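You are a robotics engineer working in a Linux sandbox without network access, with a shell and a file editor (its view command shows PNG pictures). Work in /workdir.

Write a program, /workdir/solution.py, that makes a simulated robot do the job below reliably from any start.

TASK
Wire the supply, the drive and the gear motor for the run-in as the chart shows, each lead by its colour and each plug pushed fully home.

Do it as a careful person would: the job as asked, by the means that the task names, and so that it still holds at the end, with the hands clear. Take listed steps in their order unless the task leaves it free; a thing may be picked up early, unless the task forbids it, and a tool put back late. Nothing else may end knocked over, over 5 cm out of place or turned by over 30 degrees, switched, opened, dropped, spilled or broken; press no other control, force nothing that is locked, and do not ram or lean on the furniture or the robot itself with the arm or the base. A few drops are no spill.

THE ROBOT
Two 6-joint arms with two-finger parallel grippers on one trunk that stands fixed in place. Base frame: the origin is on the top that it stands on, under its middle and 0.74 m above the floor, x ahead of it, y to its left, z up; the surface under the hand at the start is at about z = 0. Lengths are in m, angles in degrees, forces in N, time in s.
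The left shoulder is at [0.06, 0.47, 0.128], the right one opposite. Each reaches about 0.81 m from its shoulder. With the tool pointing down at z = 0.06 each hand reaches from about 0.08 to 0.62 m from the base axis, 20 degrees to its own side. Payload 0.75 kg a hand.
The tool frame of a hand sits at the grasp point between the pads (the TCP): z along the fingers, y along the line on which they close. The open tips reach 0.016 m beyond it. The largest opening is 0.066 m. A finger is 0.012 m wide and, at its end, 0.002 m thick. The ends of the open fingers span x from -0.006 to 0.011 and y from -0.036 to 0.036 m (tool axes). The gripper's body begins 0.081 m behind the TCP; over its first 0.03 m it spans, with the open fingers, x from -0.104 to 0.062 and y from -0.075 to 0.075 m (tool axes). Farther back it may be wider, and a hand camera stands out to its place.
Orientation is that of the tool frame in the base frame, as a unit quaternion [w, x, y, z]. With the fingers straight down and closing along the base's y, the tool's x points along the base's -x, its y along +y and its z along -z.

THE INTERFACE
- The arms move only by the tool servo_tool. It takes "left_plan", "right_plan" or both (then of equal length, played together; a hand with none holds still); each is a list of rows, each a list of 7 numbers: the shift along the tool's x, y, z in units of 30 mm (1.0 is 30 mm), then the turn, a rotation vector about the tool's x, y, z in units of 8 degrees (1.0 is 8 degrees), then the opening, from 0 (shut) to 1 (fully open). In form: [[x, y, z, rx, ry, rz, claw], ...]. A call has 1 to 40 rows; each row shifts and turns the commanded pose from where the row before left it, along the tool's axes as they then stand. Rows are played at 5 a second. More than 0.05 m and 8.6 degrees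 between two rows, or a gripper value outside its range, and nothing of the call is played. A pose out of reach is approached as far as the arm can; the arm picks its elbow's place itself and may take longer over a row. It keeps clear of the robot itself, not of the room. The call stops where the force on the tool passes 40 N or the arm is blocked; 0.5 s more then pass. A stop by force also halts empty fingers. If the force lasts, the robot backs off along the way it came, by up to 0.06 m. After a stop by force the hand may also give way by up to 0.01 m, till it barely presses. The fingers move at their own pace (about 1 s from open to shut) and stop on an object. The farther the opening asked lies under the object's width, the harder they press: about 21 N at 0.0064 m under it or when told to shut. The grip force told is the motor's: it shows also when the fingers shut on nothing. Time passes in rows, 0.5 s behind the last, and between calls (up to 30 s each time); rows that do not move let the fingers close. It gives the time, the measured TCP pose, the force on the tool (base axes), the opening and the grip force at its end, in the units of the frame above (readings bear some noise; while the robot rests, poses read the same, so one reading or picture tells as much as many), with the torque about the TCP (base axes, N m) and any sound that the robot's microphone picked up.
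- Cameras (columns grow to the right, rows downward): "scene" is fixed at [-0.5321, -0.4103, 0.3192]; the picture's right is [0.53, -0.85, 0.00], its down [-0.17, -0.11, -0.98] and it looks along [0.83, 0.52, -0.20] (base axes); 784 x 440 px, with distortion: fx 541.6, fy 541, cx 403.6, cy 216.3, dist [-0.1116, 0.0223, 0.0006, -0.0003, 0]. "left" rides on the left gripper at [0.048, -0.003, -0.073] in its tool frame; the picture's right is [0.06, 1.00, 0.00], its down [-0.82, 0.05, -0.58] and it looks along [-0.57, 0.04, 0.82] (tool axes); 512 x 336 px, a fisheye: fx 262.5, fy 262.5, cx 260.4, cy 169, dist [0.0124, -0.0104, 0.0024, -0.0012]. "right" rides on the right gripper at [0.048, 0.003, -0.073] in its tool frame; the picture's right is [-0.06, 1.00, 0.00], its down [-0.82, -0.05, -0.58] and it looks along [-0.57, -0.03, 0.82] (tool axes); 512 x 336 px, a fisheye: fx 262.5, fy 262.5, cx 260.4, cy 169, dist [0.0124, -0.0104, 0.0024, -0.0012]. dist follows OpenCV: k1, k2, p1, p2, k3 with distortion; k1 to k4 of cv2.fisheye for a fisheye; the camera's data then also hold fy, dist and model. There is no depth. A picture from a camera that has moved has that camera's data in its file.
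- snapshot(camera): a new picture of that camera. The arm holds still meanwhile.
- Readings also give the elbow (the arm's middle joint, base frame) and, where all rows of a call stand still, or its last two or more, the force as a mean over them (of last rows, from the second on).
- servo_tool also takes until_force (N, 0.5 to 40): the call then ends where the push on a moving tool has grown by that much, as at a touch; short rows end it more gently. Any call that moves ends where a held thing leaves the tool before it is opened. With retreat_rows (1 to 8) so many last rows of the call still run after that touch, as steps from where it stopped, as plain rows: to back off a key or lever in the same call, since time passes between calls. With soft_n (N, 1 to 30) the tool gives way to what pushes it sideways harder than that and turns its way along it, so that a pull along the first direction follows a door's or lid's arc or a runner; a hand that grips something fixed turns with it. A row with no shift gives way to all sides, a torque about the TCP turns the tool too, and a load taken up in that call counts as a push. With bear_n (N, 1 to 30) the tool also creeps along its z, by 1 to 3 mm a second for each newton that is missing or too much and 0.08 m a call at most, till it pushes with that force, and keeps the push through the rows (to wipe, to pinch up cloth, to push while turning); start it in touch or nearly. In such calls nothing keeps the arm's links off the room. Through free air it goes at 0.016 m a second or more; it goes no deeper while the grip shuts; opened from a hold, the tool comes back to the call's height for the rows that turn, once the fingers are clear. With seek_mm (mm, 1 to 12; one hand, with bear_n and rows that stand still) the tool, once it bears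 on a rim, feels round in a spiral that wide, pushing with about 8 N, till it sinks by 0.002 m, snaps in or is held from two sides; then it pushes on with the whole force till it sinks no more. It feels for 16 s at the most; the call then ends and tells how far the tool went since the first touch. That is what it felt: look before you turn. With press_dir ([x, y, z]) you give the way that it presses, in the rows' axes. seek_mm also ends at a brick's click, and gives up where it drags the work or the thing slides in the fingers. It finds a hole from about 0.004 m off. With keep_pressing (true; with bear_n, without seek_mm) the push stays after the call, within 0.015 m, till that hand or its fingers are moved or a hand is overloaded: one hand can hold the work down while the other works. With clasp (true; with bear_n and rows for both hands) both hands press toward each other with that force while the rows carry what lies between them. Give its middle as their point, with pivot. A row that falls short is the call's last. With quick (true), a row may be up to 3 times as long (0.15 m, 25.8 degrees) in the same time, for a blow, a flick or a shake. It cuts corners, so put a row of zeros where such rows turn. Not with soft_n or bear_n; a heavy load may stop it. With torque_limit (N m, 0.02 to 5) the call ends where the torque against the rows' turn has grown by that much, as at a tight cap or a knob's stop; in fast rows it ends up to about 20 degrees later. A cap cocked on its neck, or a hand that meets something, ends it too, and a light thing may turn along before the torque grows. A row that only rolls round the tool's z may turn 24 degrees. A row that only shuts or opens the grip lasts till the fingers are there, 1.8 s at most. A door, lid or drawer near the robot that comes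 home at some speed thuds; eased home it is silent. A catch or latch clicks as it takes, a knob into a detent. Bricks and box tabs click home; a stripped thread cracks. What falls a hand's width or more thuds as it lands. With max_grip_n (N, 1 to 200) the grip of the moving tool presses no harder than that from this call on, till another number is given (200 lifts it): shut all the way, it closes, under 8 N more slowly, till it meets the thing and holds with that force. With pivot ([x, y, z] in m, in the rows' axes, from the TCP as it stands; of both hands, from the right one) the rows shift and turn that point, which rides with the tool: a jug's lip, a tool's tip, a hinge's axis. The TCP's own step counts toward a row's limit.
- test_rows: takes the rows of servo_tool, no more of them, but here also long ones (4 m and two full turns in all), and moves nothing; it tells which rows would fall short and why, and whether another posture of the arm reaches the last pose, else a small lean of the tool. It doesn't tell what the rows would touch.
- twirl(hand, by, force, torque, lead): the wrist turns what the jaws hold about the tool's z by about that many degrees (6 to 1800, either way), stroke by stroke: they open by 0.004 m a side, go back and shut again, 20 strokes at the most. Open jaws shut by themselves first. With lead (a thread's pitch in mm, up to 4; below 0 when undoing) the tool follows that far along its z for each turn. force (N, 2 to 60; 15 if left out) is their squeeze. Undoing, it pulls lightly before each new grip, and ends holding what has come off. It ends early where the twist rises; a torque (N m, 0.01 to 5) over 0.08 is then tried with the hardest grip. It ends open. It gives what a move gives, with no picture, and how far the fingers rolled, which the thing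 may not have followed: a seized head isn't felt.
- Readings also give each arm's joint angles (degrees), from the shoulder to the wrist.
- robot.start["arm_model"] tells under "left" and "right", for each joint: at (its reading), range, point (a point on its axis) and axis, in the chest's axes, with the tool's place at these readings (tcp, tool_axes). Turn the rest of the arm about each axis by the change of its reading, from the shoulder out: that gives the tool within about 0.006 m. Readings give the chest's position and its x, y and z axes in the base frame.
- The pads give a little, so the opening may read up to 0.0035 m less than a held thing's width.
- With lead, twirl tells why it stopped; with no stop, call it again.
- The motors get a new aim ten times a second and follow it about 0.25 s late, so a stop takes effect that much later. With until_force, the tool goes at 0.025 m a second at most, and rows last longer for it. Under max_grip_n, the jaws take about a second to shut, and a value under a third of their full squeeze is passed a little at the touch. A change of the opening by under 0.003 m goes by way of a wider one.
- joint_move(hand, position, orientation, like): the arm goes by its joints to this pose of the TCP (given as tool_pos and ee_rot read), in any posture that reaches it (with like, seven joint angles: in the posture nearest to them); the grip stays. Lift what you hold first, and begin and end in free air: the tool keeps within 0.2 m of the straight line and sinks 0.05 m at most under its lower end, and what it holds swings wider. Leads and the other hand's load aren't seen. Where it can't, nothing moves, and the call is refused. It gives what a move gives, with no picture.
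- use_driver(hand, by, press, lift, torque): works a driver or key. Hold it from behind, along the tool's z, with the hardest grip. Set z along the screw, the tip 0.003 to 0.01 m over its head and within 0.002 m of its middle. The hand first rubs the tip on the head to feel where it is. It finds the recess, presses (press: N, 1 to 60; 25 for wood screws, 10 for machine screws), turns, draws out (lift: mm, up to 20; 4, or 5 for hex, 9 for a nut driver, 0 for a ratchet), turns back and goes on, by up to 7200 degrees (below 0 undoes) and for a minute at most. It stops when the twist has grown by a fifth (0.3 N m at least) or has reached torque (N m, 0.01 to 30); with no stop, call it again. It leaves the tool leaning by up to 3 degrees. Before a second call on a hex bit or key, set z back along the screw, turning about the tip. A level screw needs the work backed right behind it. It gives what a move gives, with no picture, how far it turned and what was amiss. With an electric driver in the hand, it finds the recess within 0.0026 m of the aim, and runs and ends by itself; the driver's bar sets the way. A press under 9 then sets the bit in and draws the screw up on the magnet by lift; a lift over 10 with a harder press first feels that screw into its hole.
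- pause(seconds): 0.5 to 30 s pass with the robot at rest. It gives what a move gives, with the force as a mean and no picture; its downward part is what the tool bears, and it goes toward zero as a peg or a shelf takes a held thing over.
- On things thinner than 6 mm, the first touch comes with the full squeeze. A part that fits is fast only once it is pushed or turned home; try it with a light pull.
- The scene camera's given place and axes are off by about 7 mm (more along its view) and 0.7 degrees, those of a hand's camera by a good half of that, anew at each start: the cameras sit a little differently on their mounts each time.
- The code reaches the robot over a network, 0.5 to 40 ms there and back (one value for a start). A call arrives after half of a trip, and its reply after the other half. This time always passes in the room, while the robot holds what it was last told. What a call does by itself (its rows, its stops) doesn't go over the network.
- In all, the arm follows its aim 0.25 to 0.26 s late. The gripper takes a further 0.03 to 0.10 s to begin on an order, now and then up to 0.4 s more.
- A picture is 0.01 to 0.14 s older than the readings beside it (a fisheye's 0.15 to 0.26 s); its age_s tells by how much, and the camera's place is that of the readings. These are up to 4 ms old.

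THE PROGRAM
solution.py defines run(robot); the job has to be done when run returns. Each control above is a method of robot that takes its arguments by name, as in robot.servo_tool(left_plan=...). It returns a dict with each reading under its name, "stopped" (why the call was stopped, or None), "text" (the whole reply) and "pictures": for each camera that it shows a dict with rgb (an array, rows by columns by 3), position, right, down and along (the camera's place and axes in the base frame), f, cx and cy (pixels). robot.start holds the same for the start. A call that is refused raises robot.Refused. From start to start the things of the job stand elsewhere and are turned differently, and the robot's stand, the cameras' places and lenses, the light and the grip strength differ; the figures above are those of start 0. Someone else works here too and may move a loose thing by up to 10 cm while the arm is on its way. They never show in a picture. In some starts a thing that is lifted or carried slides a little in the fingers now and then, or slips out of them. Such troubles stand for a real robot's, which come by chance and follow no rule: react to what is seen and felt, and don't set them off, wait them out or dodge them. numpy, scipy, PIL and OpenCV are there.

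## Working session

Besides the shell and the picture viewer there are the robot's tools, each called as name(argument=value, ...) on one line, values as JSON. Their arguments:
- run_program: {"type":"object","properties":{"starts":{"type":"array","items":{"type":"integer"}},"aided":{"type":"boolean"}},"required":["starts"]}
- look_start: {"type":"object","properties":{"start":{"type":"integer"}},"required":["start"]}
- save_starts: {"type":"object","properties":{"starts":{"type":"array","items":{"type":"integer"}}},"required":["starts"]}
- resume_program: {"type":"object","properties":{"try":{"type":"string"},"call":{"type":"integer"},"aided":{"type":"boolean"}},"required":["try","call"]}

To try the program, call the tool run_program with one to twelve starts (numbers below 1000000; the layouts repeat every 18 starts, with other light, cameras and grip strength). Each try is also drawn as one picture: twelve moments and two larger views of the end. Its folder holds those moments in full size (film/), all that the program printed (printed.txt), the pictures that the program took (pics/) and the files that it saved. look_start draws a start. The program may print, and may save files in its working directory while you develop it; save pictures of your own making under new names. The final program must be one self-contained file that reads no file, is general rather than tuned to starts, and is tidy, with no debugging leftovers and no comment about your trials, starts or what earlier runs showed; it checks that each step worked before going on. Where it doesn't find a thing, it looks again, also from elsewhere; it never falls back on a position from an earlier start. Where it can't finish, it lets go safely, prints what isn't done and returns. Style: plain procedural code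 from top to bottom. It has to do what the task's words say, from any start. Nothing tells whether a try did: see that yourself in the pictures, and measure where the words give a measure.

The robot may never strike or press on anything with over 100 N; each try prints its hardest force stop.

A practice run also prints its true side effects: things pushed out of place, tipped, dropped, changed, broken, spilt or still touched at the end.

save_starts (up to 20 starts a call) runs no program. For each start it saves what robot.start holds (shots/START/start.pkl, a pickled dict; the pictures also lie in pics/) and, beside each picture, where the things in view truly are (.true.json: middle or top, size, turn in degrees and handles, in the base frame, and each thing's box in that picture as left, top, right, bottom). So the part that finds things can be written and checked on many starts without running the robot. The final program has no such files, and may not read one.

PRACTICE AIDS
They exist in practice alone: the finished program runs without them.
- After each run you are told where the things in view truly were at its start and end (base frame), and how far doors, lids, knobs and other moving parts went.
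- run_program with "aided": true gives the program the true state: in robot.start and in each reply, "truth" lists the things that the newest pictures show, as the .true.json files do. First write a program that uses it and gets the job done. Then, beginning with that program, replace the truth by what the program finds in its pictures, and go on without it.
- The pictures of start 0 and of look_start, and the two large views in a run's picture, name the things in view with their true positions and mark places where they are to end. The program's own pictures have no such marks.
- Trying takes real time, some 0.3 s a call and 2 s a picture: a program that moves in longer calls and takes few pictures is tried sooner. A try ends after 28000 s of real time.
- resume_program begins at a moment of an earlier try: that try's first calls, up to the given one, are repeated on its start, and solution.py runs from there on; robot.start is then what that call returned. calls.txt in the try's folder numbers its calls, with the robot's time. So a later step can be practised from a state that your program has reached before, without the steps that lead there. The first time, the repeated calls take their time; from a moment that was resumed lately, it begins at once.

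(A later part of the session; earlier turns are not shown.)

```bash
cd /workdir; cat src/c_move.py src/d_calib.py src/e_plug.py
```

```text
# ---------------------------------------------------------------- moving the arms

def take_reading(job, reply):
    """Keep the joint angles (sharpened by the finer reading of the tool's place) and the grip of both arms."""
    for hand in HANDS:
        q = np.delete(np.array(reply[hand + "_joint angles"], float), 2)
        slope = jacobian(hand, q)[:3]
        miss = reply[hand + "_tool_pos"] - forward(hand, q)[0]
        job[hand]["q"] = q + slope.T @ np.linalg.solve(slope @ slope.T + 0.003 ** 2 * np.eye(3), miss)
        job[hand]["opening"] = reply[hand + "_opening"]
        job[hand]["force"] = np.array(reply.get(hand + "_mean force", reply[hand + "_wrist_force"]), float)


def footing(hand, bench, errors):
    """The pose that takes places worked out from an arm's joints into the bench frame."""
    tilt = turn([errors[15], errors[16], 0.0])
    return compose(invert(bench_pose(bench)), (shoulder(hand) - tilt @ shoulder(hand) + errors[12:15], tilt))


def tool(job, hand, q=None):
    """The true pose of the tool in the bench frame."""
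    arm = job[hand]
    return compose(arm["footing"], forward(hand, (arm["q"] if q is None else q) + arm["errors"][:6]))


def joints_for(job, hand, pose):
    """The joint readings at which the tool truly has this pose, or None where the arm cannot."""
    q = inverse(hand, compose(invert(job[hand]["footing"]), pose))
    if q is None:
        return None
    q = q - job[hand]["errors"][:6]
    return q if np.all(q > JOINT_LOW) and np.all(q < JOINT_HIGH) else None


def friction_band(hand, q):
    """How far each joint's command leads it at rest under its load, and how much more it takes to move it."""
    out = np.hypot(*(arm_chain(hand, q)[1] - shoulder(hand))[:2])
    return np.array([0.0, 0.25 - 3.2 * out, -0.45, -0.1, 0.0, 0.0]), np.array([0.11, 0.3 + 1.7 * out, 0.32, 0.04, 0.04, 0.04])


def send(job, hand, aims, opening=None, rest=1):
    """Play commanded joint angles as rows and wait; True if the arm was not stopped."""
    arm = job[hand]
    arm["claw"] = arm["claw"] if opening is None else float(np.clip(opening / FULL_OPENING, 0, 1))
    rows, last = [], forward(hand, arm["aim"])
    for aim in aims:
        goal = forward(hand, aim)
        spin = turn_of(last[1].T @ goal[1])
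        parts = int(max(np.linalg.norm(goal[0] - last[0]) / 0.045, np.linalg.norm(spin) / 8.2)) + 1
        for part in range(parts):
            axes = last[1] @ turn(spin * part / parts)
            rows.append([*(axes.T @ (goal[0] - last[0]) / parts / 0.03), *(spin / parts / 8), arm["claw"]])
        last, arm["aim"] = goal, aim
    rows += [[0.0] * 6 + [arm["claw"]]] * rest
    for first in range(0, len(rows), 40):
        reply = job["robot"].servo_tool(**{hand + "_plan": np.array(rows[first:first + 40]).tolist()})
        take_reading(job, reply)
        job["heard"] += " " + str(reply.get("heard", ""))
        if reply["stopped"] or any("out of reach" in key for key in reply):
            arm["aim"] = arm["q"].copy()
            arm["unsure"] = not (reply["stopped"] and "now the measured one" in reply["stopped"])
            return False
    return True


def follow(job, hand, path, opening=None, rest=1, learn=0.7):
    """Lead the joints through these angles, each command ahead by the joint's friction, and learn that friction.

    The motors' aims follow a command only once it is some way off, so the wrist rolls a little before the last one.
    """
    arm = job[hand]
    aims, last, way = [], arm["q"], np.zeros(6, int)
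    for q in path:
        way = np.where(abs(q - last) > 0.02, np.sign(q - last), way).astype(int)
        sag, friction = friction_band(hand, q)
        aims.append(q + sag + way * friction + arm["lag"][0] + way * arm["lag"][1])
        last = q
    free = send(job, hand, aims[:-1] + [aims[-1] + [0, 0, 0, 0, 0, ROLL_BACK], aims[-1]], opening, rest)
    if free:
        miss = learn * np.clip(last - arm["q"], -0.6, 0.6)
        arm["lag"] += [miss * np.r_[0.7 * abs(way[:3]), 1, 1, 0.5], miss * np.r_[0.3 * way[:3], 0, 0, 0]]
        arm["lag"] = np.clip(arm["lag"], [[-1.2], [-0.08]], [[1.2], [0.3]])
    return free


def wound_heading(job, hand, q):
    """The tool's heading, counted on beyond half a turn as the wrist rolls."""
    rough = SIDE[hand] * (q[5] - q[0]) - job["bench"][2]
    return rough + wrap(tool_angles(tool(job, hand, q)[1])[0] - rough)


def straight_path(job, hand, start, goal, step=0.02):
    """Joint angles along the straight line between two sets of joint angles, or None where it leaves the reach."""
    ends = []
    for q in (start, goal):
        place, axes = tool(job, hand, q)
        ends.append(np.r_[place, wound_heading(job, hand, q), tool_angles(axes)[1:]])
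    change = ends[1] - ends[0]
    count = int(max(np.linalg.norm(change[:3]) / step, np.linalg.norm(change[3:]) / 7.0)) + 1
    path = []
    for k in range(1, count):
        between = ends[0] + change * k / count
        path.append(joints_for(job, hand, (between[:3], tool_axes(*between[3:]))))
    return None if any(q is None for q in path) else path + [goal]


def nudge_for(job, hand, pose, point):
    """The joint step that brings a point of the tool to its place in this pose; the angles count for less."""
    arm = job[hand]
    now = tool(job, hand)
    to_bench = arm["footing"][1]
    slope = jacobian(hand, arm["q"] + arm["errors"][:6])
    spin = to_bench @ slope[3:]
    shift = to_bench @ slope[:3] + np.cross(np.radians(spin.T), now[1] @ point).T
    miss = np.r_[(apply(pose, point) - apply(now, point)) / 0.0003, turn_of(pose[1] @ now[1].T) / 0.6]
    slope = np.vstack([shift / 0.0003, spin / 0.6])
    return np.linalg.solve(slope.T @ slope + 0.05 * np.eye(6), slope.T @ miss)


ROLL_BACK = 1.6


# ---------------------------------------------------------------- calibration on the sockets

def camera_in_tool(arm, errors=None):
    errors = arm["errors"] if errors is None else errors
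    return arm["mount"][0] + errors[6:9], arm["mount"][1] @ turn(errors[9:12])


def camera_of(job, view, bench=None, errors=None):
    """The true pose in the bench frame of the camera that took a view."""
    arm = job[view["hand"]]
    errors = arm["errors"] if errors is None else errors
    foot = arm["footing"] if bench is None else footing(view["hand"], bench, errors)
    return compose(foot, compose(forward(view["hand"], view["q"] + errors[:6]), camera_in_tool(arm, errors)))


def look(job, hand):
    view = dict(job["robot"].snapshot(camera=hand)["pictures"][hand])
    view.update(hand=hand, q=job[hand]["q"].copy(), opening=job[hand]["opening"])
    view["image"] = np.asarray(view["rgb"], np.float32)
    view["open"] = finger_distance(job, view)
    return view


def finger_outlines(opening, corners=None):
    """The outlines of both fingers as their camera sees them, in the tool's frame."""
    outline = FINGER_OUTLINE[:corners] + [0, opening / 2, 0]
    points = np.concatenate([np.linspace(a, b, 4, endpoint=False) + (b - a) / 8 for a, b in zip(outline, outline[1:])])
    return np.array([points, points * [1, -1, 1]])


def finger_distance(job, view):
    """For each pixel, how far it lies from the fingers and the dark corners of the picture."""
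    arm = job[view["hand"]]
    rows, columns = np.indices(view["rgb"].shape[:2])
    clear = (np.hypot(columns - view["cx"], rows - view["cy"]) < 1.11 * view["f"]).astype(np.uint8)
    for outline in project(view, apply(invert(camera_in_tool(arm)), finger_outlines(view["opening"]))):
        cv2.fillPoly(clear, [np.round(outline).astype(np.int32)], 0)
    return cv2.distanceTransform(clear, cv2.DIST_L2, 3) - (0 if arm["fingers"] else 14)


def finger_edges(job, views):
    """Points on the outline of the open fingers, from the brightest value of each pixel in these views."""
    view = dict(views[-1], image=np.max([view["image"] for view in views], axis=0))
    points = finger_outlines(view["opening"], 4)
    pixels = project(view, apply(invert(camera_in_tool(job[view["hand"]])), points))
    normals = unit(np.gradient(pixels, axis=1)[..., ::-1] * [1, -1]) * [[[1]], [[-1]]]
    edges = []
    for finger, outline, outward in zip(points, pixels, normals):
        shifts = np.stack(np.meshgrid(*[np.arange(-30, 31.0)] * 2), axis=-1).reshape(-1, 1, 2)
        bright = ramp(view["image"].max(axis=-1), 45, 80)
        step = (sample(bright, outline + shifts + 3 * outward) - sample(bright, outline + shifts - 3 * outward)).sum(axis=1)
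        found, rating = find_edges(view, outline + shifts[np.argmax(step)], outward, 5,
                                   lambda inner, outer: ramp(outer.max(axis=-1) / (inner.max(axis=-1) + 1), 1.3, 1.6))
        edges.append((finger[rating > 0.5], found[rating > 0.5], outward[rating > 0.5]))
    return [view] + [np.concatenate(pair) for pair in zip(*edges)]


def find_edges(view, pixels, normals, reach, is_edge):
    """Along each outward normal, the sub-pixel place of the nearest step from a thing to its surroundings.

    is_edge(inner, outer) rates the colours on both sides of a step from 0 to 1.  Gives the places and their ratings.
    """
    steps = np.arange(-reach - 3, reach + 3.01, 0.5)
    profile = sample(view["image"], pixels[:, None] + normals[:, None] * steps[:, None])
    inner, outer = (profile[:, 1:-11] + profile[:, :-12]) / 2, (profile[:, 11:-1] + profile[:, 12:]) / 2
    rating = is_edge(inner, outer)
    sharpness = np.linalg.norm(profile[:, 8:-4] - profile[:, 4:-8], axis=-1)
    best = np.argmax(rating * sharpness * (1 - 0.4 * abs(steps[6:-6]) / reach), axis=1)
    each = np.arange(len(pixels))
    inner, outer = inner[each, best], outer[each, best]
    window = profile[each[:, None], best[:, None] + np.arange(2, 11)]
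    across = outer - inner
    weights = across + 2.0 * (across @ [0.3, 0.59, 0.11])[:, None] * [0.9, 1.77, 0.33]
    share = ((window - inner[:, None]) * weights[:, None]).sum(-1) / ((across * weights).sum(-1)[:, None] + 1e-6)
    places = pixels + normals * (steps[6:-6][best] + 2.25 - 0.5 * np.clip(share, -0.2, 1.2).sum(axis=1))[:, None]
    return places, rating[each, best] * ramp(np.linalg.norm(across, axis=-1), 8, 20) * inside(view, places, 4)


def disc_rim(name, count=32, radius=DISC_RADIUS):
    angles = np.arange(count) * 2 * np.pi / count
    return socket_place(name) + radius * np.c_[0 * angles, np.cos(angles), np.sin(angles)]


def outline_normals(outline):
    along = np.roll(outline, -1, axis=0) - np.roll(outline, 1, axis=0)
    normals = unit(along[:, ::-1] * [1, -1])
    return normals * np.sign((normals * (outline - outline.mean(axis=0))).sum())


def face_likeness(rgb):
    top, low = rgb.max(axis=-1), rgb.min(axis=-1)
    return ramp((top - low) / (top + 10), 0.42, 0.3) * ramp(rgb[..., 1], 26, 40)


def disc_edges(view, camera, search):
    """Points of the discs' rims, their pixels and normals; search is how many pixels the camera may be off."""
    to_camera, rims = invert(camera), {}
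    for name in SOCKETS:
        sight = camera[0] - socket_place(name)
        outline = project(view, apply(to_camera, disc_rim(name)))
        if -unit(sight)[0] > 0.22 and np.linalg.norm(sight) < 0.42 and inside(view, outline.mean(axis=0), 0):
            rims[name] = outline
    scores = {}
    for name, outline in rims.items():
        middle = outline.mean(axis=0)
        shifts = np.stack(np.meshgrid(*[np.arange(-search, search + 1.0)] * 2), axis=-1)[..., None, :]
        like = likeness(view["image"], SOCKETS[name][0]) * (view["open"] > 1)
        inner = sample(like, middle + 0.72 * (outline[::2] - middle) + shifts)
        outer = sample(face_likeness(view["image"]) * (1 - like), middle + 1.3 * (outline[::2] - middle) + shifts)
        scores[name] = (inner * outer).mean(axis=-1)
    found = []
    if scores:
        together = sum(ndimage.maximum_filter(score, 1 + search // 3) ** 2 for score in scores.values())
        near = together > together.max() - 1e-6
        near = ndimage.binary_dilation(near, np.ones((3, 3)), iterations=1 + search // 5)
    for name, score in scores.items():
        score = ndimage.gaussian_filter(score, 1.0) * near
        row, column = np.unravel_index(np.argmax(score), score.shape)
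        if score[row, column] < (0.5 if search > 8 else 0.2):
            continue
        colour, normals = SOCKETS[name][0], outline_normals(rims[name])
        pixels, rating = find_edges(
            view, rims[name] + [column - search, row - search], normals, 3,
            lambda inner, outer: likeness(inner, colour) * face_likeness(outer) * ramp(outer[..., 1] / (inner.min(axis=-1) + 4), 1.4, 2))
        good = (rating > 0.5) & (sample(view["open"], pixels) > 4)
        if good.sum() >= 9:
            found.append((name, disc_rim(name)[good], pixels[good], normals[good]))
    return found


def edge_misses(view, to_camera, points, pixels, normals):
    return ((project(view, apply(to_camera, points)) - pixels) * normals).sum(axis=-1)


def disc_misses(view, camera, discs):
    points, pixels, normals = (np.concatenate([disc[k] for disc in discs]) for k in (1, 2, 3))
    return edge_misses(view, invert(camera), points, pixels, normals)


def calibrate(job):
    """Fit the bench's place, the joints' zero errors and the cameras' mounts to all views of the discs."""
    views = [view for view in job["views"] if view["discs"]]
    spread = np.r_[0.015, 0.015, 1.0, np.tile(np.r_[0.8, 0.8, 0.8, 2.0, 2.0, 3.0, [0.004] * 3, [0.3] * 3, [0.002] * 3, 0.25, 0.25, 0.3], 2)]
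    whiteners = []

    def misses(x, view, wobble=0.0):
        errors = x[3:].reshape(2, -1)[HANDS.index(view["hand"])]
        return disc_misses(view, camera_of(job, dict(view, q=view["q"] + wobble), x[:3], errors), view["discs"]) + errors[17]

    def residual(x):
        parts = [whitener @ misses(x, view) for whitener, view in zip(whiteners, views)]
        for hand, errors in zip(HANDS, x[3:].reshape(2, -1)):
            if job[hand]["fingers"]:
                view, *edges = job[hand]["fingers"]
                parts.append(edge_misses(view, invert(camera_in_tool(job[hand], errors)), *edges) / 0.7)
        return np.concatenate(parts + [np.zeros(0)])

    x = np.r_[job["bench"], job["left"]["errors"], job["right"]["errors"]]
    for view in views:
        slope = np.array([misses(x, view, step) - misses(x, view) for step in np.eye(6) * JOINT_WOBBLE])
        sizes, ways = np.linalg.eigh(slope.T @ slope + EDGE_NOISE ** 2 * np.eye(slope.shape[1]))
        whiteners.append((ways / np.sqrt(sizes)) @ ways.T)
    x = least_squares(residual, x, np.r_[job["rough bench"], np.zeros(36)], spread, rounds=5)
    job["bench"] = x[:3]
    for hand, errors in zip(HANDS, x[3:].reshape(2, -1)):
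        job[hand].update(errors=errors, footing=footing(hand, x[:3], errors))


JOINT_WOBBLE = 0.05
EDGE_NOISE = 0.4
FINGER_OUTLINE = np.array([[-0.0197, 0.0051, -0.035], [-0.0018, 0.0, 0.0152], [0.0085, 0.0, 0.0162], [0.0186, 0.023, -0.035],
                           [0.0252, 0.0254, -0.0435], [0.0274, 0.027, -0.054], [0.0178, 0.0275, -0.059], [0.0174, 0.028, -0.085],
                           [-0.037, 0.01, -0.085], [-0.0197, 0.0051, -0.035]])


# ---------------------------------------------------------------- measuring a plug

def plug_parts(colour):
    """Surface points of a plug's body and strain relief; x runs toward the pin from the front of the body."""
    angles = (np.arange(32) + 0.5) * 2 * np.pi / 32
    ring = np.c_[0 * angles, np.cos(angles), np.sin(angles)]
    half_width, half_height, corner, bevel = BOX_BODY if colour == "green" else ROUND_BODY
    core = np.sign(ring) * [0, half_width - corner, half_height - corner]
    stations = [(0, bevel), (0.3 * bevel, 0.3 * bevel), (bevel, 0), (BODY_LENGTH / 2, 0)]
    body = [core + ring * (corner - inset) - [x, 0, 0] for back, inset in stations for x in (back, BODY_LENGTH - back)]
    relief = [ring * 0.0045 - [BODY_LENGTH, 0, 0], ring * CABLE_RADIUS - [BODY_LENGTH + RELIEF_LENGTH, 0, 0]]
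    return np.concatenate(body), np.concatenate(relief)


def plug_outline(view, colour, seen):
    """Points on the outline of a plug at this pose in the camera's frame, with their pixels and outward normals."""
    parts = plug_parts(colour)
    hulls = []
    for part in parts:
        corners = project(view, apply(seen, part)).astype(np.float32)
        order = cv2.convexHull(corners, returnPoints=False).ravel()
        hulls.append((part[np.r_[order, order[0]]], corners[np.r_[order, order[0]]]))
    outline = []
    for (points, corners), (_, other) in zip(hulls, hulls[::-1]):
        run = np.r_[0, np.cumsum(np.linalg.norm(np.diff(corners, axis=0), axis=1))]
        marks = np.arange(0, run[-1], max(2.0, run[-1] / 80))
        points = np.stack([np.interp(marks, run, column) for column in points.T], axis=-1)
        pixels = project(view, apply(seen, points))
        free = np.array([cv2.pointPolygonTest(other, tuple(pixel.tolist()), True) < -2.5 for pixel in pixels])
        free &= points[:, 0] > 0.001 - BODY_LENGTH - RELIEF_LENGTH
        outline.append((points[free], pixels[free], outline_normals(pixels)[free]))
    return [np.concatenate(pair) for pair in zip(*outline)]


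def dark_likeness(rgb):
    """Black plastic: dark, and not the blue of the bench in shadow."""
    r, g, b = np.moveaxis(np.asarray(rgb, np.float32), -1, 0)
    spread = (np.maximum(np.maximum(r, g), b) - np.minimum(np.minimum(r, g), b)) / (np.maximum(r, b) + 12)
    return ramp(g, 95, 70) * ramp(spread, 0.3, 0.18)


def lead_likeness(rgb, colour):
    return dark_likeness(rgb) if colour == "black" else likeness(rgb, colour)


def plug_edges(view, colour, seen, reach):
    def is_edge(inner, outer):
        if colour == "black":
            return lead_likeness(inner, colour) * ramp(outer.max(axis=-1) - inner.max(axis=-1), 8, 20)
        return lead_likeness(inner, colour) * (1 - lead_likeness(outer, colour))

    points, pixels, normals = plug_outline(view, colour, seen)
    pixels, rating = find_edges(view, pixels, normals, reach, is_edge)
    visible = sample(view["open"], pixels) > 2
    good = visible & (rating > 0.4)
    return points[good], pixels[good], normals[good], max(visible.sum(), len(good) // 2, 1)


def shifted(pose, x):
    """A plug's pose, shifted along and turned about its own axes at the middle of its body."""
    middle = np.array([-BODY_LENGTH / 2, 0.0, 0.0])
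    return compose(pose, (x[:3] + middle - turn(x[3:6]) @ middle, turn(x[3:6])))


def tilted(pose, angle):
    return shifted(pose, np.array([0, 0, 0, 0, angle, 0]))


def fit_plug(view, colour, camera, pose, spread, reaches=(7, 4, 3), touching=False):
    """Fit a plug's outline, starting at a pose known within the spread; also gives the share of the outline found.

    The outline may seem a little swollen, most at the sides.  A touching plug has the tip of its pin on the face.
    """
    def misses(x):
        sideways = abs(points[:, 1]) / LYING_HEIGHT
        swell = x[6] + sideways ** 2 * (x[7] + x[8] * (1 + 2 * points[:, 0] / BODY_LENGTH))
        return edge_misses(view, compose(to_camera, shifted(pose, x)), points, pixels, normals) + swell

    def residual(x):
        gap = apply(shifted(pose, x), [PIN_LENGTH[colour], 0, 0])[0] - 0.0004
        return np.r_[misses(x) / (EDGE_NOISE * np.sqrt(max(len(points) / 25, 1))), touching * gap / 0.0004]

    x, to_camera, share = np.zeros(9), invert(camera), 0.0
    for reach in reaches:
        points, pixels, normals, count = plug_edges(view, colour, compose(to_camera, shifted(pose, x)), reach)
        if len(points) < 10:
            return pose, 0.0
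        x = least_squares(residual, x, np.zeros(9), np.r_[spread, 0.25, 0.5, 0.4], rounds=3)
        share = np.sum(abs(misses(x)) < 1.2) / count
    return shifted(pose, x), share


BODY_LENGTH = 0.0297
ROUND_BODY = (0.0079, 0.0079, 0.0079, 0.0012)
BOX_BODY = (0.0078, 0.0073, 0.0015, 0.0015)
BOX_SHELL = (0.0055, 0.0035)
RELIEF_LENGTH = 0.011
PIN_LENGTH = {"red": 0.0132, "black": 0.0132, "orange": 0.0088, "green": 0.0122}
LYING_HEIGHT = 0.0075
CABLE_RADIUS = 0.0023
```

```bash
cd /workdir; cat src/f_route.py src/g_start.py src/k_run.py
```

```text
# ---------------------------------------------------------------- keeping clear

def hand_balls(opening):
    """Balls (middle in the tool's frame, radius) that cover the fingers, the gripper and the wrist."""
    finger = np.array([[-0.004, 0.001, 0.014, 0.002], [0.004, 0.001, 0.014, 0.002], [0.001, 0.005, 0.002, 0.007],
                       [0.0, 0.008, -0.013, 0.011], [-0.001, 0.012, -0.032, 0.016], [0.0, 0.011, -0.055, 0.02]])
    finger[:, 1] += opening / 2
    body = [[0, y, -0.1, 0.025] for y in (-0.055, -0.02, 0.02, 0.055)]
    body += [[x, 0, -0.11, 0.032] for x in (-0.08, -0.045, 0.04)] + [[0.048, 0, -0.085, 0.024]]
    return np.vstack([finger, finger * [1, -1, 1, 1], body, [[0, 0, -0.145, 0.04], [0, 0, -HAND_LENGTH, 0.04]]])


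def arm_balls(job, hand, q, opening):
    """The balls of the hand with its load and, last, eight along the arm, in the bench frame."""
    elbow, wrist, pose = arm_chain(hand, q + job[hand]["errors"][:6])
    balls = np.vstack([*job[hand]["load"], hand_balls(opening)])
    links = np.vstack([np.linspace(wrist, elbow, 6)[1:], np.linspace(elbow, shoulder(hand), 5)[1:4]])
    return apply(job[hand]["footing"], np.vstack([apply(pose, balls[:, :3]), links])), np.r_[balls[:, 3], LINK_RADII]


def box_distance(points, boxes):
    beyond = np.maximum(boxes[:, 0] - points[..., None, :], points[..., None, :] - boxes[:, 1])
    return (np.linalg.norm(np.maximum(beyond, 0), axis=-1) + np.minimum(beyond.max(axis=-1), 0)).min(axis=-1)


def drum_distance(points, drums):
    off = np.linalg.norm(points[..., None, :2] - drums[:, :2], axis=-1) - drums[:, 2]
    above = points[..., 2:] - drums[:, 3]
    return (np.hypot(np.maximum(off, 0), np.maximum(above, 0)) + np.minimum(np.maximum(off, above), 0)).min(axis=-1)


def robot_distance(points):
    """Distance of points in the base frame from the robot's post and from the feet of the post and the arms."""
    post = np.hypot(points[..., 0] + POST_LEAN * (points[..., 2] - 0.085), points[..., 1]) - 0.022
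    return np.minimum(post, drum_distance(points, ROBOT_FEET))


def device_distance(job, points):
    """Distance of points in the bench frame from the devices and from the plugs that are in."""
    plugs = [socket_place(name) + [[-0.045, -0.009, -0.009], [0, 0.009, 0.009]] for name in job["plugged"]]
    return np.minimum(box_distance(points, np.array(list(BOXES) + plugs)), drum_distance(points, MOTOR_DRUM))


def clearance(job, hand, q, opening):
    """The least gap between an arm and the things around it; only the fingers may come down to the bench.

    The robot keeps clear of itself by its own readings.
    """
    points, radii = arm_balls(job, hand, q, opening)
    other, pose, balls = HANDS[hand == "left"], forward(hand, q), hand_balls(opening)
    others, other_radii = arm_balls(job, other, job[other]["q"], FULL_OPENING)
    chart = np.max([(points - [0.1, 0, 0]) @ [-0.87, 0, 0.5], points[:, 2] - 0.29, abs(points[:, 1]) - 0.33], axis=0)
    return min((device_distance(job, points) - radii).min(), (chart - radii)[:-3].min(),
               (points[:, 2] - radii)[radii > 0.02].min() - 0.012,
               (robot_distance(apply(pose, balls[:, :3])) - balls[:, 3]).min(),
               robot_distance(apply(bench_pose(job["bench"]), points[-8:-3])).min() - 0.07,
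               (np.linalg.norm(points[:, None] - others, axis=-1) - radii[:, None] - other_radii).min() - 0.02)


def feasible(job, hand, pose, opening, margin):
    """Joint angles for a pose that is in reach and clear by the margin, else None."""
    q = joints_for(job, hand, pose)
    if q is None or np.min([q - JOINT_LOW, JOINT_HIGH - q]) < min(3.0, 600 * margin):
        return None
    return q if clearance(job, hand, q, opening) >= margin else None


def softness(q):
    """A cost for an elbow that is nearly straight."""
    return 3 * ramp(q[2], 65, 30)


def ways_round(job, hand, start, goal):
    """Lists of joint angles to pass between two postures: straight, then ever higher and wider."""
    yield []
    ends = [tool(job, hand, q) for q in (start, goal)]
    for height in (0.11, 0.17, 0.24, 0.33):
        lifted = [(np.r_[place[:2], max(place[2], height)], axes) for place, axes in ends]
        drawn = [(np.r_[np.clip(place[0], -0.13, -0.1), place[1:]], axes) for place, axes in lifted]
        for poses in (lifted[:1], lifted[1:], lifted, drawn, [lifted[0], *drawn, lifted[1]]):
            stops = [joints_for(job, hand, pose) for pose in poses]
            if all(q is not None for q in stops):
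                yield stops
    for height in (0.2, 0.33):
        raised = [raised_posture(hand, q, height) for q in (start, goal)]
        yield raised
        yield [raised[0], np.r_[raised[0][:5], raised[1][5]], raised[1]]


def raised_posture(hand, q, height):
    """Fingers straight down at this height, with the same swing of the arm and roll of the wrist."""
    out = np.clip(np.hypot(*(arm_chain(hand, q)[1] - shoulder(hand))[:2]), 0.2, 0.4)
    plain = inverse(hand, (np.r_[shoulder(hand)[:2] + [out, 0], height], tool_axes(0)))
    return np.r_[q[0], plain[1:5], q[5]]


def route(job, hand, start, goal, opening, margin):
    """A clear path of joint angles from one posture to another, or None."""
    needed = min(margin, *(clearance(job, hand, q, opening) - 0.002 for q in (start, goal)))
    lowest = min(tool(job, hand, q)[0][2] for q in (start, goal)) - 0.005
    for stops in ways_round(job, hand, start, goal):
        path = []
        for a, b in zip([start] + stops, stops + [goal]):
            leg = straight_path(job, hand, a, b)
            path += leg or list(np.linspace(a, b, int(abs(b - a).max() / 3) + 2)[1:])
        if all(clearance(job, hand, q, opening) >= needed and tool(job, hand, q)[0][2] > min(lowest, 0.1) for q in path):
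            return path
    return None


def take_over(job, hand, rise=0.01):
    """Give the arm a known command just above where it stands."""
    place, axes = forward(hand, job[hand]["q"])
    aim = inverse(hand, (place + [0, 0, rise], axes))
    aim = job[hand]["q"] if aim is None else aim
    place, axes = forward(hand, aim)
    quaternion = np.roll(Rotation.from_matrix(axes).as_quat(), 1)
    try:
        take_reading(job, job["robot"].joint_move(hand=hand, position=place.tolist(), orientation=quaternion.tolist()))
    except job["robot"].Refused:
        aim = job[hand]["q"]
    job[hand].update(aim=aim.copy(), unsure=False)


def go(job, hand, goal, opening=None, margin=0.015):
    """Travel to these joint angles through free air; True if the arm got there."""
    arm = job[hand]
    for _ in range(2):
        if arm["unsure"]:
            take_over(job, hand)
        path = route(job, hand, arm["q"], goal, max(arm["opening"], opening or 0), margin)
        if path is None:
            return False
        if follow(job, hand, path, opening, rest=2):
            return True
        if arm["load"] and arm["opening"] < 0.008:
            break
    return False


def slide(job, hand, pose, opening=None, rest=1, learn=0.6):
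    """Move the tool straight to a pose close by; True if it got there unhindered."""
    if job[hand]["unsure"]:
        take_over(job, hand, 0.0)
    goal = joints_for(job, hand, pose)
    path = None if goal is None else straight_path(job, hand, job[hand]["q"], goal, 0.008)
    return path is not None and follow(job, hand, path, opening, rest, learn)


def park(job, hand):
    goal = raised_posture(hand, np.zeros(6), 0.32)
    return abs(job[hand]["q"] - goal).max() < 3 or go(job, hand, goal)


def work_with(job, hand):
    """Get the other arm out of this one's way."""
    park(job, HANDS[hand == "left"])
    job["working"] = hand


def nearest_posture(job, hand, place, heading, pitch, opening, margin):
    """Joint angles at or near a wished pose that are in reach and clear, or None."""
    options = itertools.product((0, 0.03, -0.03, 0.06), (0, 0.04, -0.04, 0.08, -0.08), (0, 0.03, 0.06), (0, -15, 15, -30),
                                (0, 15, -15, 30, -30), (0, 25, -25))
    for *shift, lean, roll, swing in sorted(options, key=lambda x: np.linalg.norm(np.divide(x, [.03, .04, .03, 12, 15, 20]))):
        q = feasible(job, hand, (np.add(place, shift), tool_axes(heading + swing, pitch + lean, roll)), opening, margin)
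        if q is not None and softness(q) < 2.5:
            return q
    return None


BOXES = np.array([[[0, 0.164, 0], [0.12, 0.334, 0.11]], [[0, -0.115, 0], [0.07, 0.115, 0.1]],
                  [[0, -0.305, 0], [0.05, -0.175, 0.097]], [[0.05, -0.41, 0], [0.18, -0.26, 0.14]]])
MOTOR_DRUM = np.array([[0.098, -0.322, 0.031, 0.262]])
LINK_RADII = (0.03, 0.025, 0.025, 0.03, 0.035, 0.027, 0.027, 0.027)
ROBOT_FEET = np.array([[0, 0, 0.057, 0.058], [-0.004, 0, 0.035, 0.085]] + [
    [x, y, radius, height] for y in (0.47, -0.47)
    for x, radius, height in ((0.066, 0.12, 0.012), (0.062, 0.112, 0.088), (0.06, 0.05, 0.17), (-0.08, 0.11, 0.08))])
POST_LEAN = 0.31


# ---------------------------------------------------------------- getting ready

def new_job(robot):
    job = {"robot": robot, "views": [], "plugged": [], "bench": None, "heard": "", "working": None, "failed": [], "steps": 0, "last roll": 0,
           "chart": dict(CHART), "map": {}, "lying": {}, "expected": {}, "setbacks": dict.fromkeys(COLOURS, 0)}
    for colour in COLOURS:
        forget(job, colour)
    for hand in HANDS:
        job[hand] = {"errors": np.zeros(18), "lag": np.zeros((2, 6)), "claw": 1.0, "fingers": None, "unsure": True, "load": []}
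    take_reading(job, robot.start)
    for hand in HANDS:
        job[hand]["mount"] = compose(invert(forward(hand, job[hand]["q"])), given_camera(robot.start["pictures"][hand]))
    return job


def assume_bench(job, place):
    job["bench"] = job["rough bench"] = place
    for hand in HANDS:
        job[hand]["footing"] = footing(hand, place, job[hand]["errors"])


def own_side(job, hand):
    """1 where the arm stands at the left end of the row of sockets, -1 at the right end."""
    return np.sign(apply(invert(bench_pose(job["bench"])), shoulder(hand))[1])


def learn_arm(job, hand):
    """Look at the sockets from several sides, to learn how the arm and its camera truly stand."""
    side, views = own_side(job, hand), []
    for x, y, z, heading, pitch in CALIBRATION_POSES:
        known = sum(len(view["discs"]) for view in views) >= 6
        margin = 0.02 if known else 0.045
        goal = nearest_posture(job, hand, (x, side * y, z), side * heading, pitch, FULL_OPENING, margin)
        if goal is None or not go(job, hand, goal, FULL_OPENING, margin):
            continue
        view = look(job, hand)
        view.update(discs=disc_edges(view, camera_of(job, view), 16 if known else 45), survey=z > 0.12)
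        views.append(view)
        job["views"].append(view)
        if len(views) > 2:
            job[hand]["fingers"] = finger_edges(job, views)
        calibrate(job)
    for view in views:
        view["open"] = finger_distance(job, view)
        view["discs"] = disc_edges(view, camera_of(job, view), 6)
    calibrate(job)
    return sum(len(view["discs"]) for view in views) >= 8


def get_ready(job):
    """Find the sockets, learn both arms on them and find the leads; False if the sockets are not found."""
    place = find_bench(job["robot"].start["pictures"]["scene"])
    if place is None:
        return False
    assume_bench(job, place)
    for hand in HANDS:
        work_with(job, hand)
        learn_arm(job, hand)
    for view in job["views"]:
        if view["survey"]:
            notice(job, view)
    return True


CHART = {"red": ("24 V", "+"), "black": ("0 V", "-"), "orange": ("MOTOR", "motor POWER"), "green": ("ENCODER", "motor ENCODER")}
CALIBRATION_POSES = ((-0.1, 0.17, 0.19, 0, 0), (-0.1, 0.03, 0.15, 0, 8), (-0.09, 0.12, 0.1, -50, 5), (-0.06, 0.04, 0.075, 0, 15),
                     (-0.1, 0.12, 0.1, 50, 5), (-0.075, 0.24, 0.08, 0, 22), (-0.14, 0.25, 0.2, 0, -15), (-0.12, 0.08, 0.2, 0, -20))


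# ---------------------------------------------------------------- the job

def put_back(job, grip):
    """Lay a plug that did not go in back on the bench."""
    hand = grip["hand"]
    place, axes = tool(job, hand)
    slide(job, hand, (np.r_[min(place[0], -0.055), place[1:]], axes), learn=0.0)
    if job[hand]["opening"] < 0.001:
        let_go(job, hand, grip["opening"])
    else:
        draw_back(job, hand)
        lay_down(job, grip)


def work_on(job, grip):
    """Take one step with a lead: plug one end in, or lay it where it can be taken.  True if a plug went home."""
    note("GRIP", *show_grip(grip))
    colour, hand, name = grip["colour"], grip["hand"], grip["socket"]
    others = [(plug, 0.6) for plug in free_plugs(job, colour) if plug is not grip["plug"]]
    towing = towed_plug(job, colour, grip["plug"]) is not None
    end = middle_of(others[0][0]) if others else apply(grip["plug"], [-CABLE_LENGTH - 0.06, 0, 0])
    job["expected"][colour] = middle_of(grip["plug"])
    grip = take_hold(job, grip)
    if grip is None:
        return False
    held = held_pose(tool(job, hand), grip, job[hand]["opening"])
    draw_back(job, hand)
    if not holds(job, grip):
        note("slipped")
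        put_back(job, grip)
    elif name is None:
        lay_down(job, grip)
    elif (len(open_sockets(job, colour)) == 1 or pull_through(job, grip, held, end)) and plug_in(job, grip, held):
        let_go(job, hand, 0.026)
        job["plugged"].append(name)
        job["setbacks"][colour] = 0
        check_plug(job, colour, name)
    else:
        put_back(job, grip)
    forget(job, colour)
    if name not in job["plugged"] and not towing:
        job["lying"][colour], job["expected"][colour] = others, tool(job, hand)[0]
    return name in job["plugged"]


def check_plug(job, colour, name):
    if not confirm(job, colour, name):
        job["plugged"].remove(name)
        job["expected"].pop(colour, None)
        job["setbacks"][colour] += 1
        forget(job, colour)


def check_plugs(job):
    """Look at every plug that was put in; True if all are still home."""
    job["heard"], count = "", len(job["plugged"])
    for name in sorted(job["plugged"], key=lambda name: SOCKETS[name][1] * own_side(job, job["working"]), reverse=True):
        check_plug(job, SOCKETS[name][0], name)
    return len(job["plugged"]) == count


def unfinished(job):
    return [colour for colour in COLOURS if open_sockets(job, colour) and job["setbacks"][colour] < MOST_SETBACKS and job["steps"] < MOST_STEPS]


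def hindrances(job, colour):
    """For each other lead, how much this one's arc would hang in the way of the plug that is to be taken next."""
    return {other: max([under_arcs(job, [colour], middle_of(plug)) for plug in plugs_to_take(job, other)], default=0.0)
            for other in unfinished(job) if other != colour}


def reluctance(job, colour):
    """A begun lead comes first, then one that lies free, is in no other's way and need not climb over an arc later."""
    plugs = plugs_to_take(job, colour)
    crowded = min([12 * crowding(job, colour, apply(plug, ROOM_POINTS)) for plug in plugs], default=2.0)
    behind = ramp(np.mean([middle_of(plug)[0] for plug in free_plugs(job, colour)] or [0.0]), -0.11, -0.16)
    enclosed = sum(beyond_arc(job, colour, middle_of(plug)) < 0 for other in hindrances(job, colour) for plug in plugs_to_take(job, other))
    outward = abs(SOCKETS[next_socket(job, colour)][1]) * (120 if inner_first(job, colour) and len(open_sockets(job, colour)) == 2 else -5)
    return (3 * sum(hindrances(job, colour).values()) + min(crowded, 2.0) + 0.4 * enclosed - 2 * behind + outward
            + 0.7 * max(0, job["setbacks"][colour] - 1) - 5 * (len(open_sockets(job, colour)) == 1))


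def wire_up(job):
    while unfinished(job):
        colour = min(unfinished(job), key=lambda each: reluctance(job, each))
        job["steps"] += 1
        checkpoint(job)
        note("== LEAD", colour, len(job["plugged"]), list(job["setbacks"].values()), {each: round(float(reluctance(job, each)), 1) for each in unfinished(job)})
        survey(job, colour)
        in_way = [other for other, amount in hindrances(job, colour).items() if amount > 0.7 and job["setbacks"][other] < 2]
        if in_way and len(open_sockets(job, colour)) == 2:
            colour = in_way[0]
            grip = shifting_grip(job, colour)
        elif roll_flat(job, colour):
            job["setbacks"][colour] += 1
            continue
        else:
            grip = plugging_grip(job, colour) or shifting_grip(job, colour)
        if grip is None:
            note("no grip for", colour)
            forget(job, colour)
        if grip is None or not work_on(job, grip):
            job["setbacks"][colour] += 1
        if "pop" in job["heard"]:
            check_plugs(job)


def run(robot):
    job = new_job(robot)
    if get_ready(job):
        wire_up(job)
        while not check_plugs(job):
            wire_up(job)
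    for hand in HANDS:
        park(job, hand)
    for colour in COLOURS:
        for name in open_sockets(job, colour):
            print(f"Not done: the {colour} lead is not plugged into {name}.")


MOST_SETBACKS = 14
MOST_STEPS = 70
```

```bash
cd /workdir; cat src/h_find.py
```

```text
# ---------------------------------------------------------------- finding the leads

def on_map(layer, points):
    return sample(layer, (points[..., 1::-1] - MAP_GRID[0, 0, 1::-1]) / MAP_CELL)


def in_sight(job, view, camera, points):
    """Which points near the bench the view shows from above, with nothing in the way."""
    seen = apply(invert(camera), points)
    pixels, sight = project(view, seen), camera[0] - points
    shown = inside(view, pixels, 2) & (unit(seen)[..., 2] > 0.3) & (unit(sight)[..., 2] > 0.5)
    shown[shown] = sample(view["open"], pixels[shown]) > 2
    for rise in (0.0, 0.018, 0.036, 0.046, 0.07, 0.095, 0.14):
        between = points[shown] + sight[shown] * np.minimum(rise / sight[shown][:, 2:], 1)
        shown[shown] = np.minimum(device_distance(job, between), robot_distance(apply(bench_pose(job["bench"]), between))) > 0.002
    return shown


def overhead(view, camera, shown, height):
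    """The view as from straight above at this height: how much each shown cell of the map has each lead's colour."""
    colours = np.zeros(MAP_GRID.shape)
    colours[shown] = sample(view["image"], project(view, apply(invert(camera), MAP_GRID[shown] + [0, 0, height])))
    layers = {colour: lead_likeness(colours, colour) * shown for colour in COLOURS}
    value = colours.max(axis=-1)
    dark_line = ramp(value / (ndimage.grey_closing(value, 6) + 1), 0.8, 0.64) * ndimage.minimum_filter(shown, 5)
    coloured = ndimage.maximum_filter(np.max([layers[colour] for colour in COLOURS if colour != "black"], axis=0), 4)
    layers["black"] = np.maximum(layers["black"], dark_line) * (1 - ramp(coloured, 0.1, 0.5))
    return layers


def lying(place, heading, height):
    return np.r_[place[:2], height], rot_z(heading)


def heading_of(pose):
    return np.degrees(np.arctan2(pose[1][1, 0], pose[1][0, 0]))


def middle_of(plug):
    return apply(plug, [-BODY_LENGTH / 2, 0, 0])


def roll_of(pose):
    return np.degrees(np.arctan2(pose[1][2, 1], pose[1][2, 2]))


def on_edge(plug, roll):
    """A plug at the same place on the bench, rolled by this angle."""
    height = LYING_HEIGHT * abs(rot_x(roll)[1, 1:]).sum()
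    return np.r_[plug[0][:2], height], rot_z(heading_of(plug)) @ rot_x(roll)


def on_its_side(plug):
    return abs(roll_of(plug)) > 30


def shows_roll(view, camera, plug):
    """Whether a view is from near and above a plug, so that it tells a broad face from a narrow one."""
    sight = apply(invert(on_edge(plug, 0)), camera[0])
    return (np.linalg.norm(sight) < 0.19 and abs(sight[1]) < 0.45 * sight[2]
            and inside(view, project(view, apply(invert(camera), plug[0])), 25))


def shell_match(view, camera, plug):
    """How well the bare metal ahead of the green plug agrees with an oblong shell at this pose."""
    corners = list(itertools.product((0, PIN_LENGTH["green"]), *[(half, -half) for half in BOX_SHELL]))
    pixels = np.round(8 * project(view, apply(compose(invert(camera), plug), corners))).astype(np.int32)
    mask = cv2.fillPoly(np.zeros(view["open"].shape, np.uint8), [cv2.convexHull(pixels)], 1, shift=3)
    warmth = view["image"][..., 0] / (view["image"][..., 2] + 1)
    bare = 1 - ndimage.maximum_filter(np.maximum(likeness(view["image"], "green"), ramp(warmth, 1.2, 1.4)), 3)
    around = warmth[(cv2.dilate(mask, np.ones((25, 25))) > 0) & (bare > 0.9)]
    return np.sum((ramp(warmth - np.median(around), 0.04, 0.14) - 0.5) * bare * mask) if len(around) else 0.0


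def fit_lying(view, camera, colour, plug):
    """The pose of a plug on the bench and how well it fits.  The square green one may lie on an edge or on its side."""
    flat, share = fit_plug(view, colour, camera, on_edge(plug, 0), [0.005, 0.005, 0.0003, 0.1, 0.5, 8], (8, 4, 3))
    fits = [(on_edge(flat, 0), share)]
    if colour != "green" or np.linalg.norm(camera[0] - plug[0]) > 0.19:
        return fits[0]
    for roll in (0, -25, 25, 45):
        start = moved(on_edge(flat, roll), (camera[0] - flat[0]) * [1, 1, 0] * 0.00006 * abs(roll) / camera[0][2])
        pose, share = fit_plug(view, colour, camera, start, [0.004, 0.004, 0.001, 10, 5, 8], (8, 5, 3, 3))
        roll = wrap(4 * roll_of(pose)) / 4
        fits.append((on_edge(pose, roll * (abs(roll) > 12)), share - 0.05))
    pose, share = max(fits, key=lambda fit: fit[1])
    other = rolled(pose, -np.copysign(90, roll_of(pose)))
    if shows_roll(view, camera, pose) and shell_match(view, camera, other) > max(40, 0.92 * shell_match(view, camera, pose)):
        return other, share
    return pose, share


def plugs_in(view, camera, colour, layer):
    """The plugs of a colour in a view, as thick patches with a cable leaving them, each with how well it fits."""
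    mask = cv2.morphologyEx((layer > 0.5).astype(np.uint8), cv2.MORPH_CLOSE, np.ones((3, 3)))
    thickness = ndimage.gaussian_filter(cv2.distanceTransform(mask, cv2.DIST_L2, 5), 1.0) * MAP_CELL
    thickness[ndimage.maximum_filter(thickness, 21) > 0.016] = 0
    headings, plugs = np.arange(0, 360, 5), []
    ways = np.array([rot_z(heading)[:, 0] for heading in headings])
    for _ in range(5):
        peak, thick = MAP_GRID.reshape(-1, 3)[thickness.argmax()], thickness.max()
        if thick < 0.0052:
            break
        middle = MAP_GRID[(np.linalg.norm(MAP_GRID - peak, axis=-1) < 0.022) & (thickness > 0.65 * thick)].mean(axis=0)
        thickness[np.minimum(*np.linalg.norm([MAP_GRID - middle, MAP_GRID - peak], axis=-1)) < 0.02] = 0
        tails = on_map(layer, middle - ways[:, None] * np.linspace(0.02, 0.034, 8)[:, None]).mean(axis=1)
        tails = ndimage.gaussian_filter1d(tails, 1.0, mode="wrap")
        best = np.flatnonzero((tails == ndimage.maximum_filter1d(tails, 9, mode="wrap")) & (tails > max(0.25, 0.6 * tails.max())))
        fits = [fit_lying(view, camera, colour, lying(middle + ways[k] * BODY_LENGTH / 2, headings[k], LYING_HEIGHT))
                for k in best[:3]]
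        plugs += [(plug, share * ramp(on_map(layer, apply(plug, TAIL_POINTS)).mean(), 0.2, 0.6)) for plug, share in fits]
    return distinct([(plug, share) for plug, share in plugs if share > 0.5])


def distinct(plugs):
    """Of the plugs that share a place, the one that fits best; the best come first."""
    kept = []
    for plug, share in sorted(plugs, key=lambda fit: -fit[1]):
        if all(np.linalg.norm(middle_of(plug) - middle_of(other)) > 0.035 for other, _ in kept):
            kept.append((plug, share))
    return kept


def notice(job, view):
    """Bring the map of the cables and the list of the lying plugs up to date with a view.

    A wired lead hangs in the air, at no certain height, so it is drawn wide.
    """
    camera = camera_of(job, view)
    shown = in_sight(job, view, camera, MAP_GRID + [0, 0, ARC_HEIGHT])
    layers = overhead(view, camera, shown, ARC_HEIGHT)
    for colour in wired(job):
        arc = layers[colour] * (abs(beyond_arc(job, colour, MAP_GRID)) < 0.06)
        job["map"][colour][shown] = ndimage.maximum_filter(ramp(arc, 0.4, 0.8), 7)[shown]
    shown = in_sight(job, view, camera, MAP_GRID + [0, 0, LYING_HEIGHT])
    cables, layers = (overhead(view, camera, shown, height) for height in (CABLE_RADIUS, LYING_HEIGHT))
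    for colour in (colour for colour in COLOURS if open_sockets(job, colour)):
        job["map"][colour][shown] = cables[colour][shown]
        still = [(plug, share * (1 - 0.3 * on_map(1.0 * shown, apply(plug, BODY_POINTS)).min())) for plug, share in job["lying"][colour]
                 if on_map(shown * (1 - layers[colour]), apply(plug, BODY_POINTS)).mean() < 0.5]
        found = [(plug if shows_roll(view, camera, plug) else as_before(job, colour, plug), share)
                 for plug, share in plugs_in(view, camera, colour, layers[colour])]
        job["lying"][colour] = distinct(found + still)


def as_before(job, colour, plug):
    """A plug with the roll that it had when last seen at this place."""
    known = [other for other, _ in job["lying"][colour] if np.linalg.norm((middle_of(other) - middle_of(plug))[:2]) < 0.008]
    return on_edge(plug, roll_of(known[0])) if known else plug


def open_sockets(job, colour):
    return [name for name in job["chart"][colour] if name not in job["plugged"]]


def filled_sockets(job, colour):
    return [name for name in job["chart"][colour] if name in job["plugged"]]


def forget(job, colour):
    job["map"][colour], job["lying"][colour] = np.zeros(MAP_GRID.shape[:2]), []


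def cable_spots(job, colour):
    """Poses on straight, bare stretches of a cable, each with how clear it lies."""
    layers = job["map"]
    crowd = np.max([layers[each] for each in COLOURS], axis=0)
    offsets = np.stack(np.meshgrid(*[np.arange(-7, 8) * MAP_CELL] * 2, indexing="ij"), axis=-1)
    scores = []
    for heading in range(0, 180, 10):
        along, across = np.moveaxis(abs(offsets @ rot_z(heading)[:2, :2]), -1, 0)
        line = ramp(along, 0.012, 0.01) * ramp(across, 0.002, 0.0)
        flanks = ramp(along, 0.009, 0.007) * ramp(abs(across - 0.009), 0.003, 0.002)
        scores.append(cv2.filter2D(layers[colour], -1, line / line.sum()) - 1.5 * cv2.filter2D(crowd, -1, flanks / flanks.sum()))
    score, headings, spots = np.max(scores, axis=0), 10 * np.argmax(scores, axis=0), []
    for plug in free_plugs(job, colour):
        score[np.linalg.norm(MAP_GRID - middle_of(plug), axis=-1) < 0.034] = 0
    while score.max() > 0.35:
        cell = np.unravel_index(np.argmax(score), score.shape)
        spots.append((lying(MAP_GRID[cell], headings[cell], CABLE_RADIUS), score[cell]))
        score[max(cell[0] - 4, 0):cell[0] + 5, max(cell[1] - 4, 0):cell[1] + 5] = 0
    return spots


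def free_plugs(job, colour):
    return [plug for plug, _ in job["lying"][colour][:len(open_sockets(job, colour))]]


def socket_for(job, colour, plug):
    """The left end of a lead goes to its left socket, so that the cable makes no loop."""
    names = sorted(open_sockets(job, colour), key=lambda name: SOCKETS[name][1])
    others = [middle_of(other) for other in free_plugs(job, colour) if other is not plug]
    outward = middle_of(plug) - others[0] if others else plug[1][:, 0]
    return names[-1 if outward[1] > 0 else 0]


def inner_first(job, colour):
    """Whether a plug that waited before this lead's inner socket would lie out of reach."""
    return remoteness(job, socket_place(min(job["chart"][colour], key=lambda name: abs(SOCKETS[name][1]))) - [0.11, 0, 0]) > 2


def next_socket(job, colour):
    return sorted(open_sockets(job, colour), key=lambda name: abs(SOCKETS[name][1]))[0 if inner_first(job, colour) else -1]


def next_plugs(job, colour):
    """The plugs of a lead that may go in now: that for the next socket, or both if it keeps failing."""
    return [plug for plug in free_plugs(job, colour)
            if socket_for(job, colour, plug) == next_socket(job, colour) or job["setbacks"][colour] >= PATIENCE]


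def survey(job, colour):
    """Look down on the bench from one place after another, the likeliest first, until a lead's free plugs are found."""
    near = expected_place(job, colour)
    places = [(rank + abs(middle - near[0]) / 0.06 + abs(own_side(job, hand) * y - near[1]) / 0.1 + 0.5 * (hand != job["working"]),
               hand, x, y, z, heading, pitch) for hand in HANDS for rank, middle, x, y, z, heading, pitch in SURVEY_POSES]
    for tried, (_, hand, x, y, z, heading, pitch) in enumerate(sorted(places)[:5 + 3 * job["setbacks"][colour]]):
        if len(free_plugs(job, colour)) == len(open_sockets(job, colour)) or (tried > 1 and next_plugs(job, colour)):
            return
        work_with(job, hand)
        side = own_side(job, hand)
        goal = nearest_posture(job, hand, (x, side * y, z), side * heading, pitch, FULL_OPENING, 0.02)
        if goal is not None and go(job, hand, goal, FULL_OPENING):
            notice(job, look(job, hand))
            note("survey", hand, x, y, pitch, [(middle_of(plug)[:2].round(3).tolist(), round(heading_of(plug)), round(roll_of(plug)), round(float(share), 2)) for plug, share in job["lying"][colour]])


def expected_place(job, colour):
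    return job["expected"].get(colour, before_socket(next_socket(job, colour)))


def hidden_plug(job, colour):
    """Where a plug that was not made out most likely lies: where its lead is thickest, near the place expected."""
    score = ndimage.gaussian_filter(job["map"][colour], 2.5) - np.linalg.norm(MAP_GRID - expected_place(job, colour), axis=-1)
    known = [middle_of(plug) for plug in free_plugs(job, colour)]
    for place in known + [socket_place(name) * [1, 1, 0] for name in job["plugged"]]:
        score[np.linalg.norm(MAP_GRID - place, axis=-1) < 0.05] = -np.inf
    place = MAP_GRID.reshape(-1, 3)[score.argmax()]
    way = min((place - spot[0] for spot, _ in cable_spots(job, colour)), key=lambda way: abs(np.linalg.norm(way) - 0.05), default=place)
    return lying(place + unit(way) * BODY_LENGTH / 2, np.degrees(np.arctan2(way[1], way[0])), LYING_HEIGHT)


def crowding(job, colour, points):
    """How much of these places the other leads cover."""
    return np.max([on_map(job["map"][other], points) for other in COLOURS if other != colour], axis=0).mean()


def before_socket(name):
    return socket_place(name) - [0.06, 0, 0]


def beyond_arc(job, colour, place):
    """How far a place lies outside the half ellipse in which a lead hangs once both its plugs are in; inside, below 0."""
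    ends, place = [SOCKETS[name][1] for name in job["chart"][colour]], np.asarray(place)
    radius, half = CABLE_LENGTH / np.pi, abs(ends[0] - ends[1]) / 2
    out = np.minimum(place[..., 0] + BODY_LENGTH + RELIEF_LENGTH, 0) / np.sqrt(2 * radius ** 2 - half ** 2)
    return (np.hypot(out, (place[..., 1] - np.mean(ends)) / half) - 1) * radius


def curl_cost(colour, names, plug):
    """A cost for slack between the sockets and the square plug: a slack cable curls, and turns that plug on its side."""
    back = [-BODY_LENGTH - RELIEF_LENGTH, 0, 0]
    slack = [CABLE_LENGTH - np.linalg.norm(apply(plug, back) - socket_place(name) - back) for name in names]
    return max(max(slack, default=0.0) - 0.045, 0.0) / 0.012 if colour == "green" else 0.0


def wired(job):
    return [colour for colour in COLOURS if not open_sockets(job, colour)]


def under_arcs(job, colours, place):
    """How much (0 to 1) the arc of one of these leads hangs in the way of fingers at a place."""
    return max([ramp(abs(beyond_arc(job, colour, place)), 0.04, 0.018) for colour in colours], default=0.0)


def across_arcs(job, place, goal):
    """Whether the arc of a wired lead hangs between two places."""
    return any(beyond_arc(job, colour, place) * beyond_arc(job, colour, goal) < 0 for colour in wired(job))


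CABLE_LENGTH = 0.31
PATIENCE = 5
ARC_HEIGHT = 0.03
MAP_CELL = 0.002
MAP_GRID = np.stack(np.meshgrid(np.arange(-0.34, 0.008, MAP_CELL), np.arange(-0.5, 0.5, MAP_CELL), 0.0, indexing="ij"), axis=-1)[:, :, 0]
TAIL_POINTS = np.linspace([-0.033, 0, 0], [-0.044, 0, 0], 5)
BODY_POINTS = np.linspace([-0.005, -0.004, 0], [-0.025, 0.004, 0], 5)
SURVEY_POSES = ((0, -0.09, -0.11, 0.21, 0.19, 0, 0), (0, -0.09, -0.11, 0.06, 0.19, 0, 0), (0, -0.18, -0.14, 0.25, 0.2, 0, -20),
                (0, -0.18, -0.13, 0.1, 0.2, 0, -20), (1.5, -0.1, -0.05, 0.2, 0.16, 0, -20), (1.5, -0.1, -0.05, 0.06, 0.16, 0, -20),
                (1.5, -0.06, -0.08, 0.33, 0.17, 0, 0), (3, -0.12, -0.12, 0.1, 0.14, -50, 0), (3, -0.12, -0.12, 0.2, 0.14, 40, 0),
                (3, -0.26, -0.2, 0.2, 0.2, 0, -25))
```

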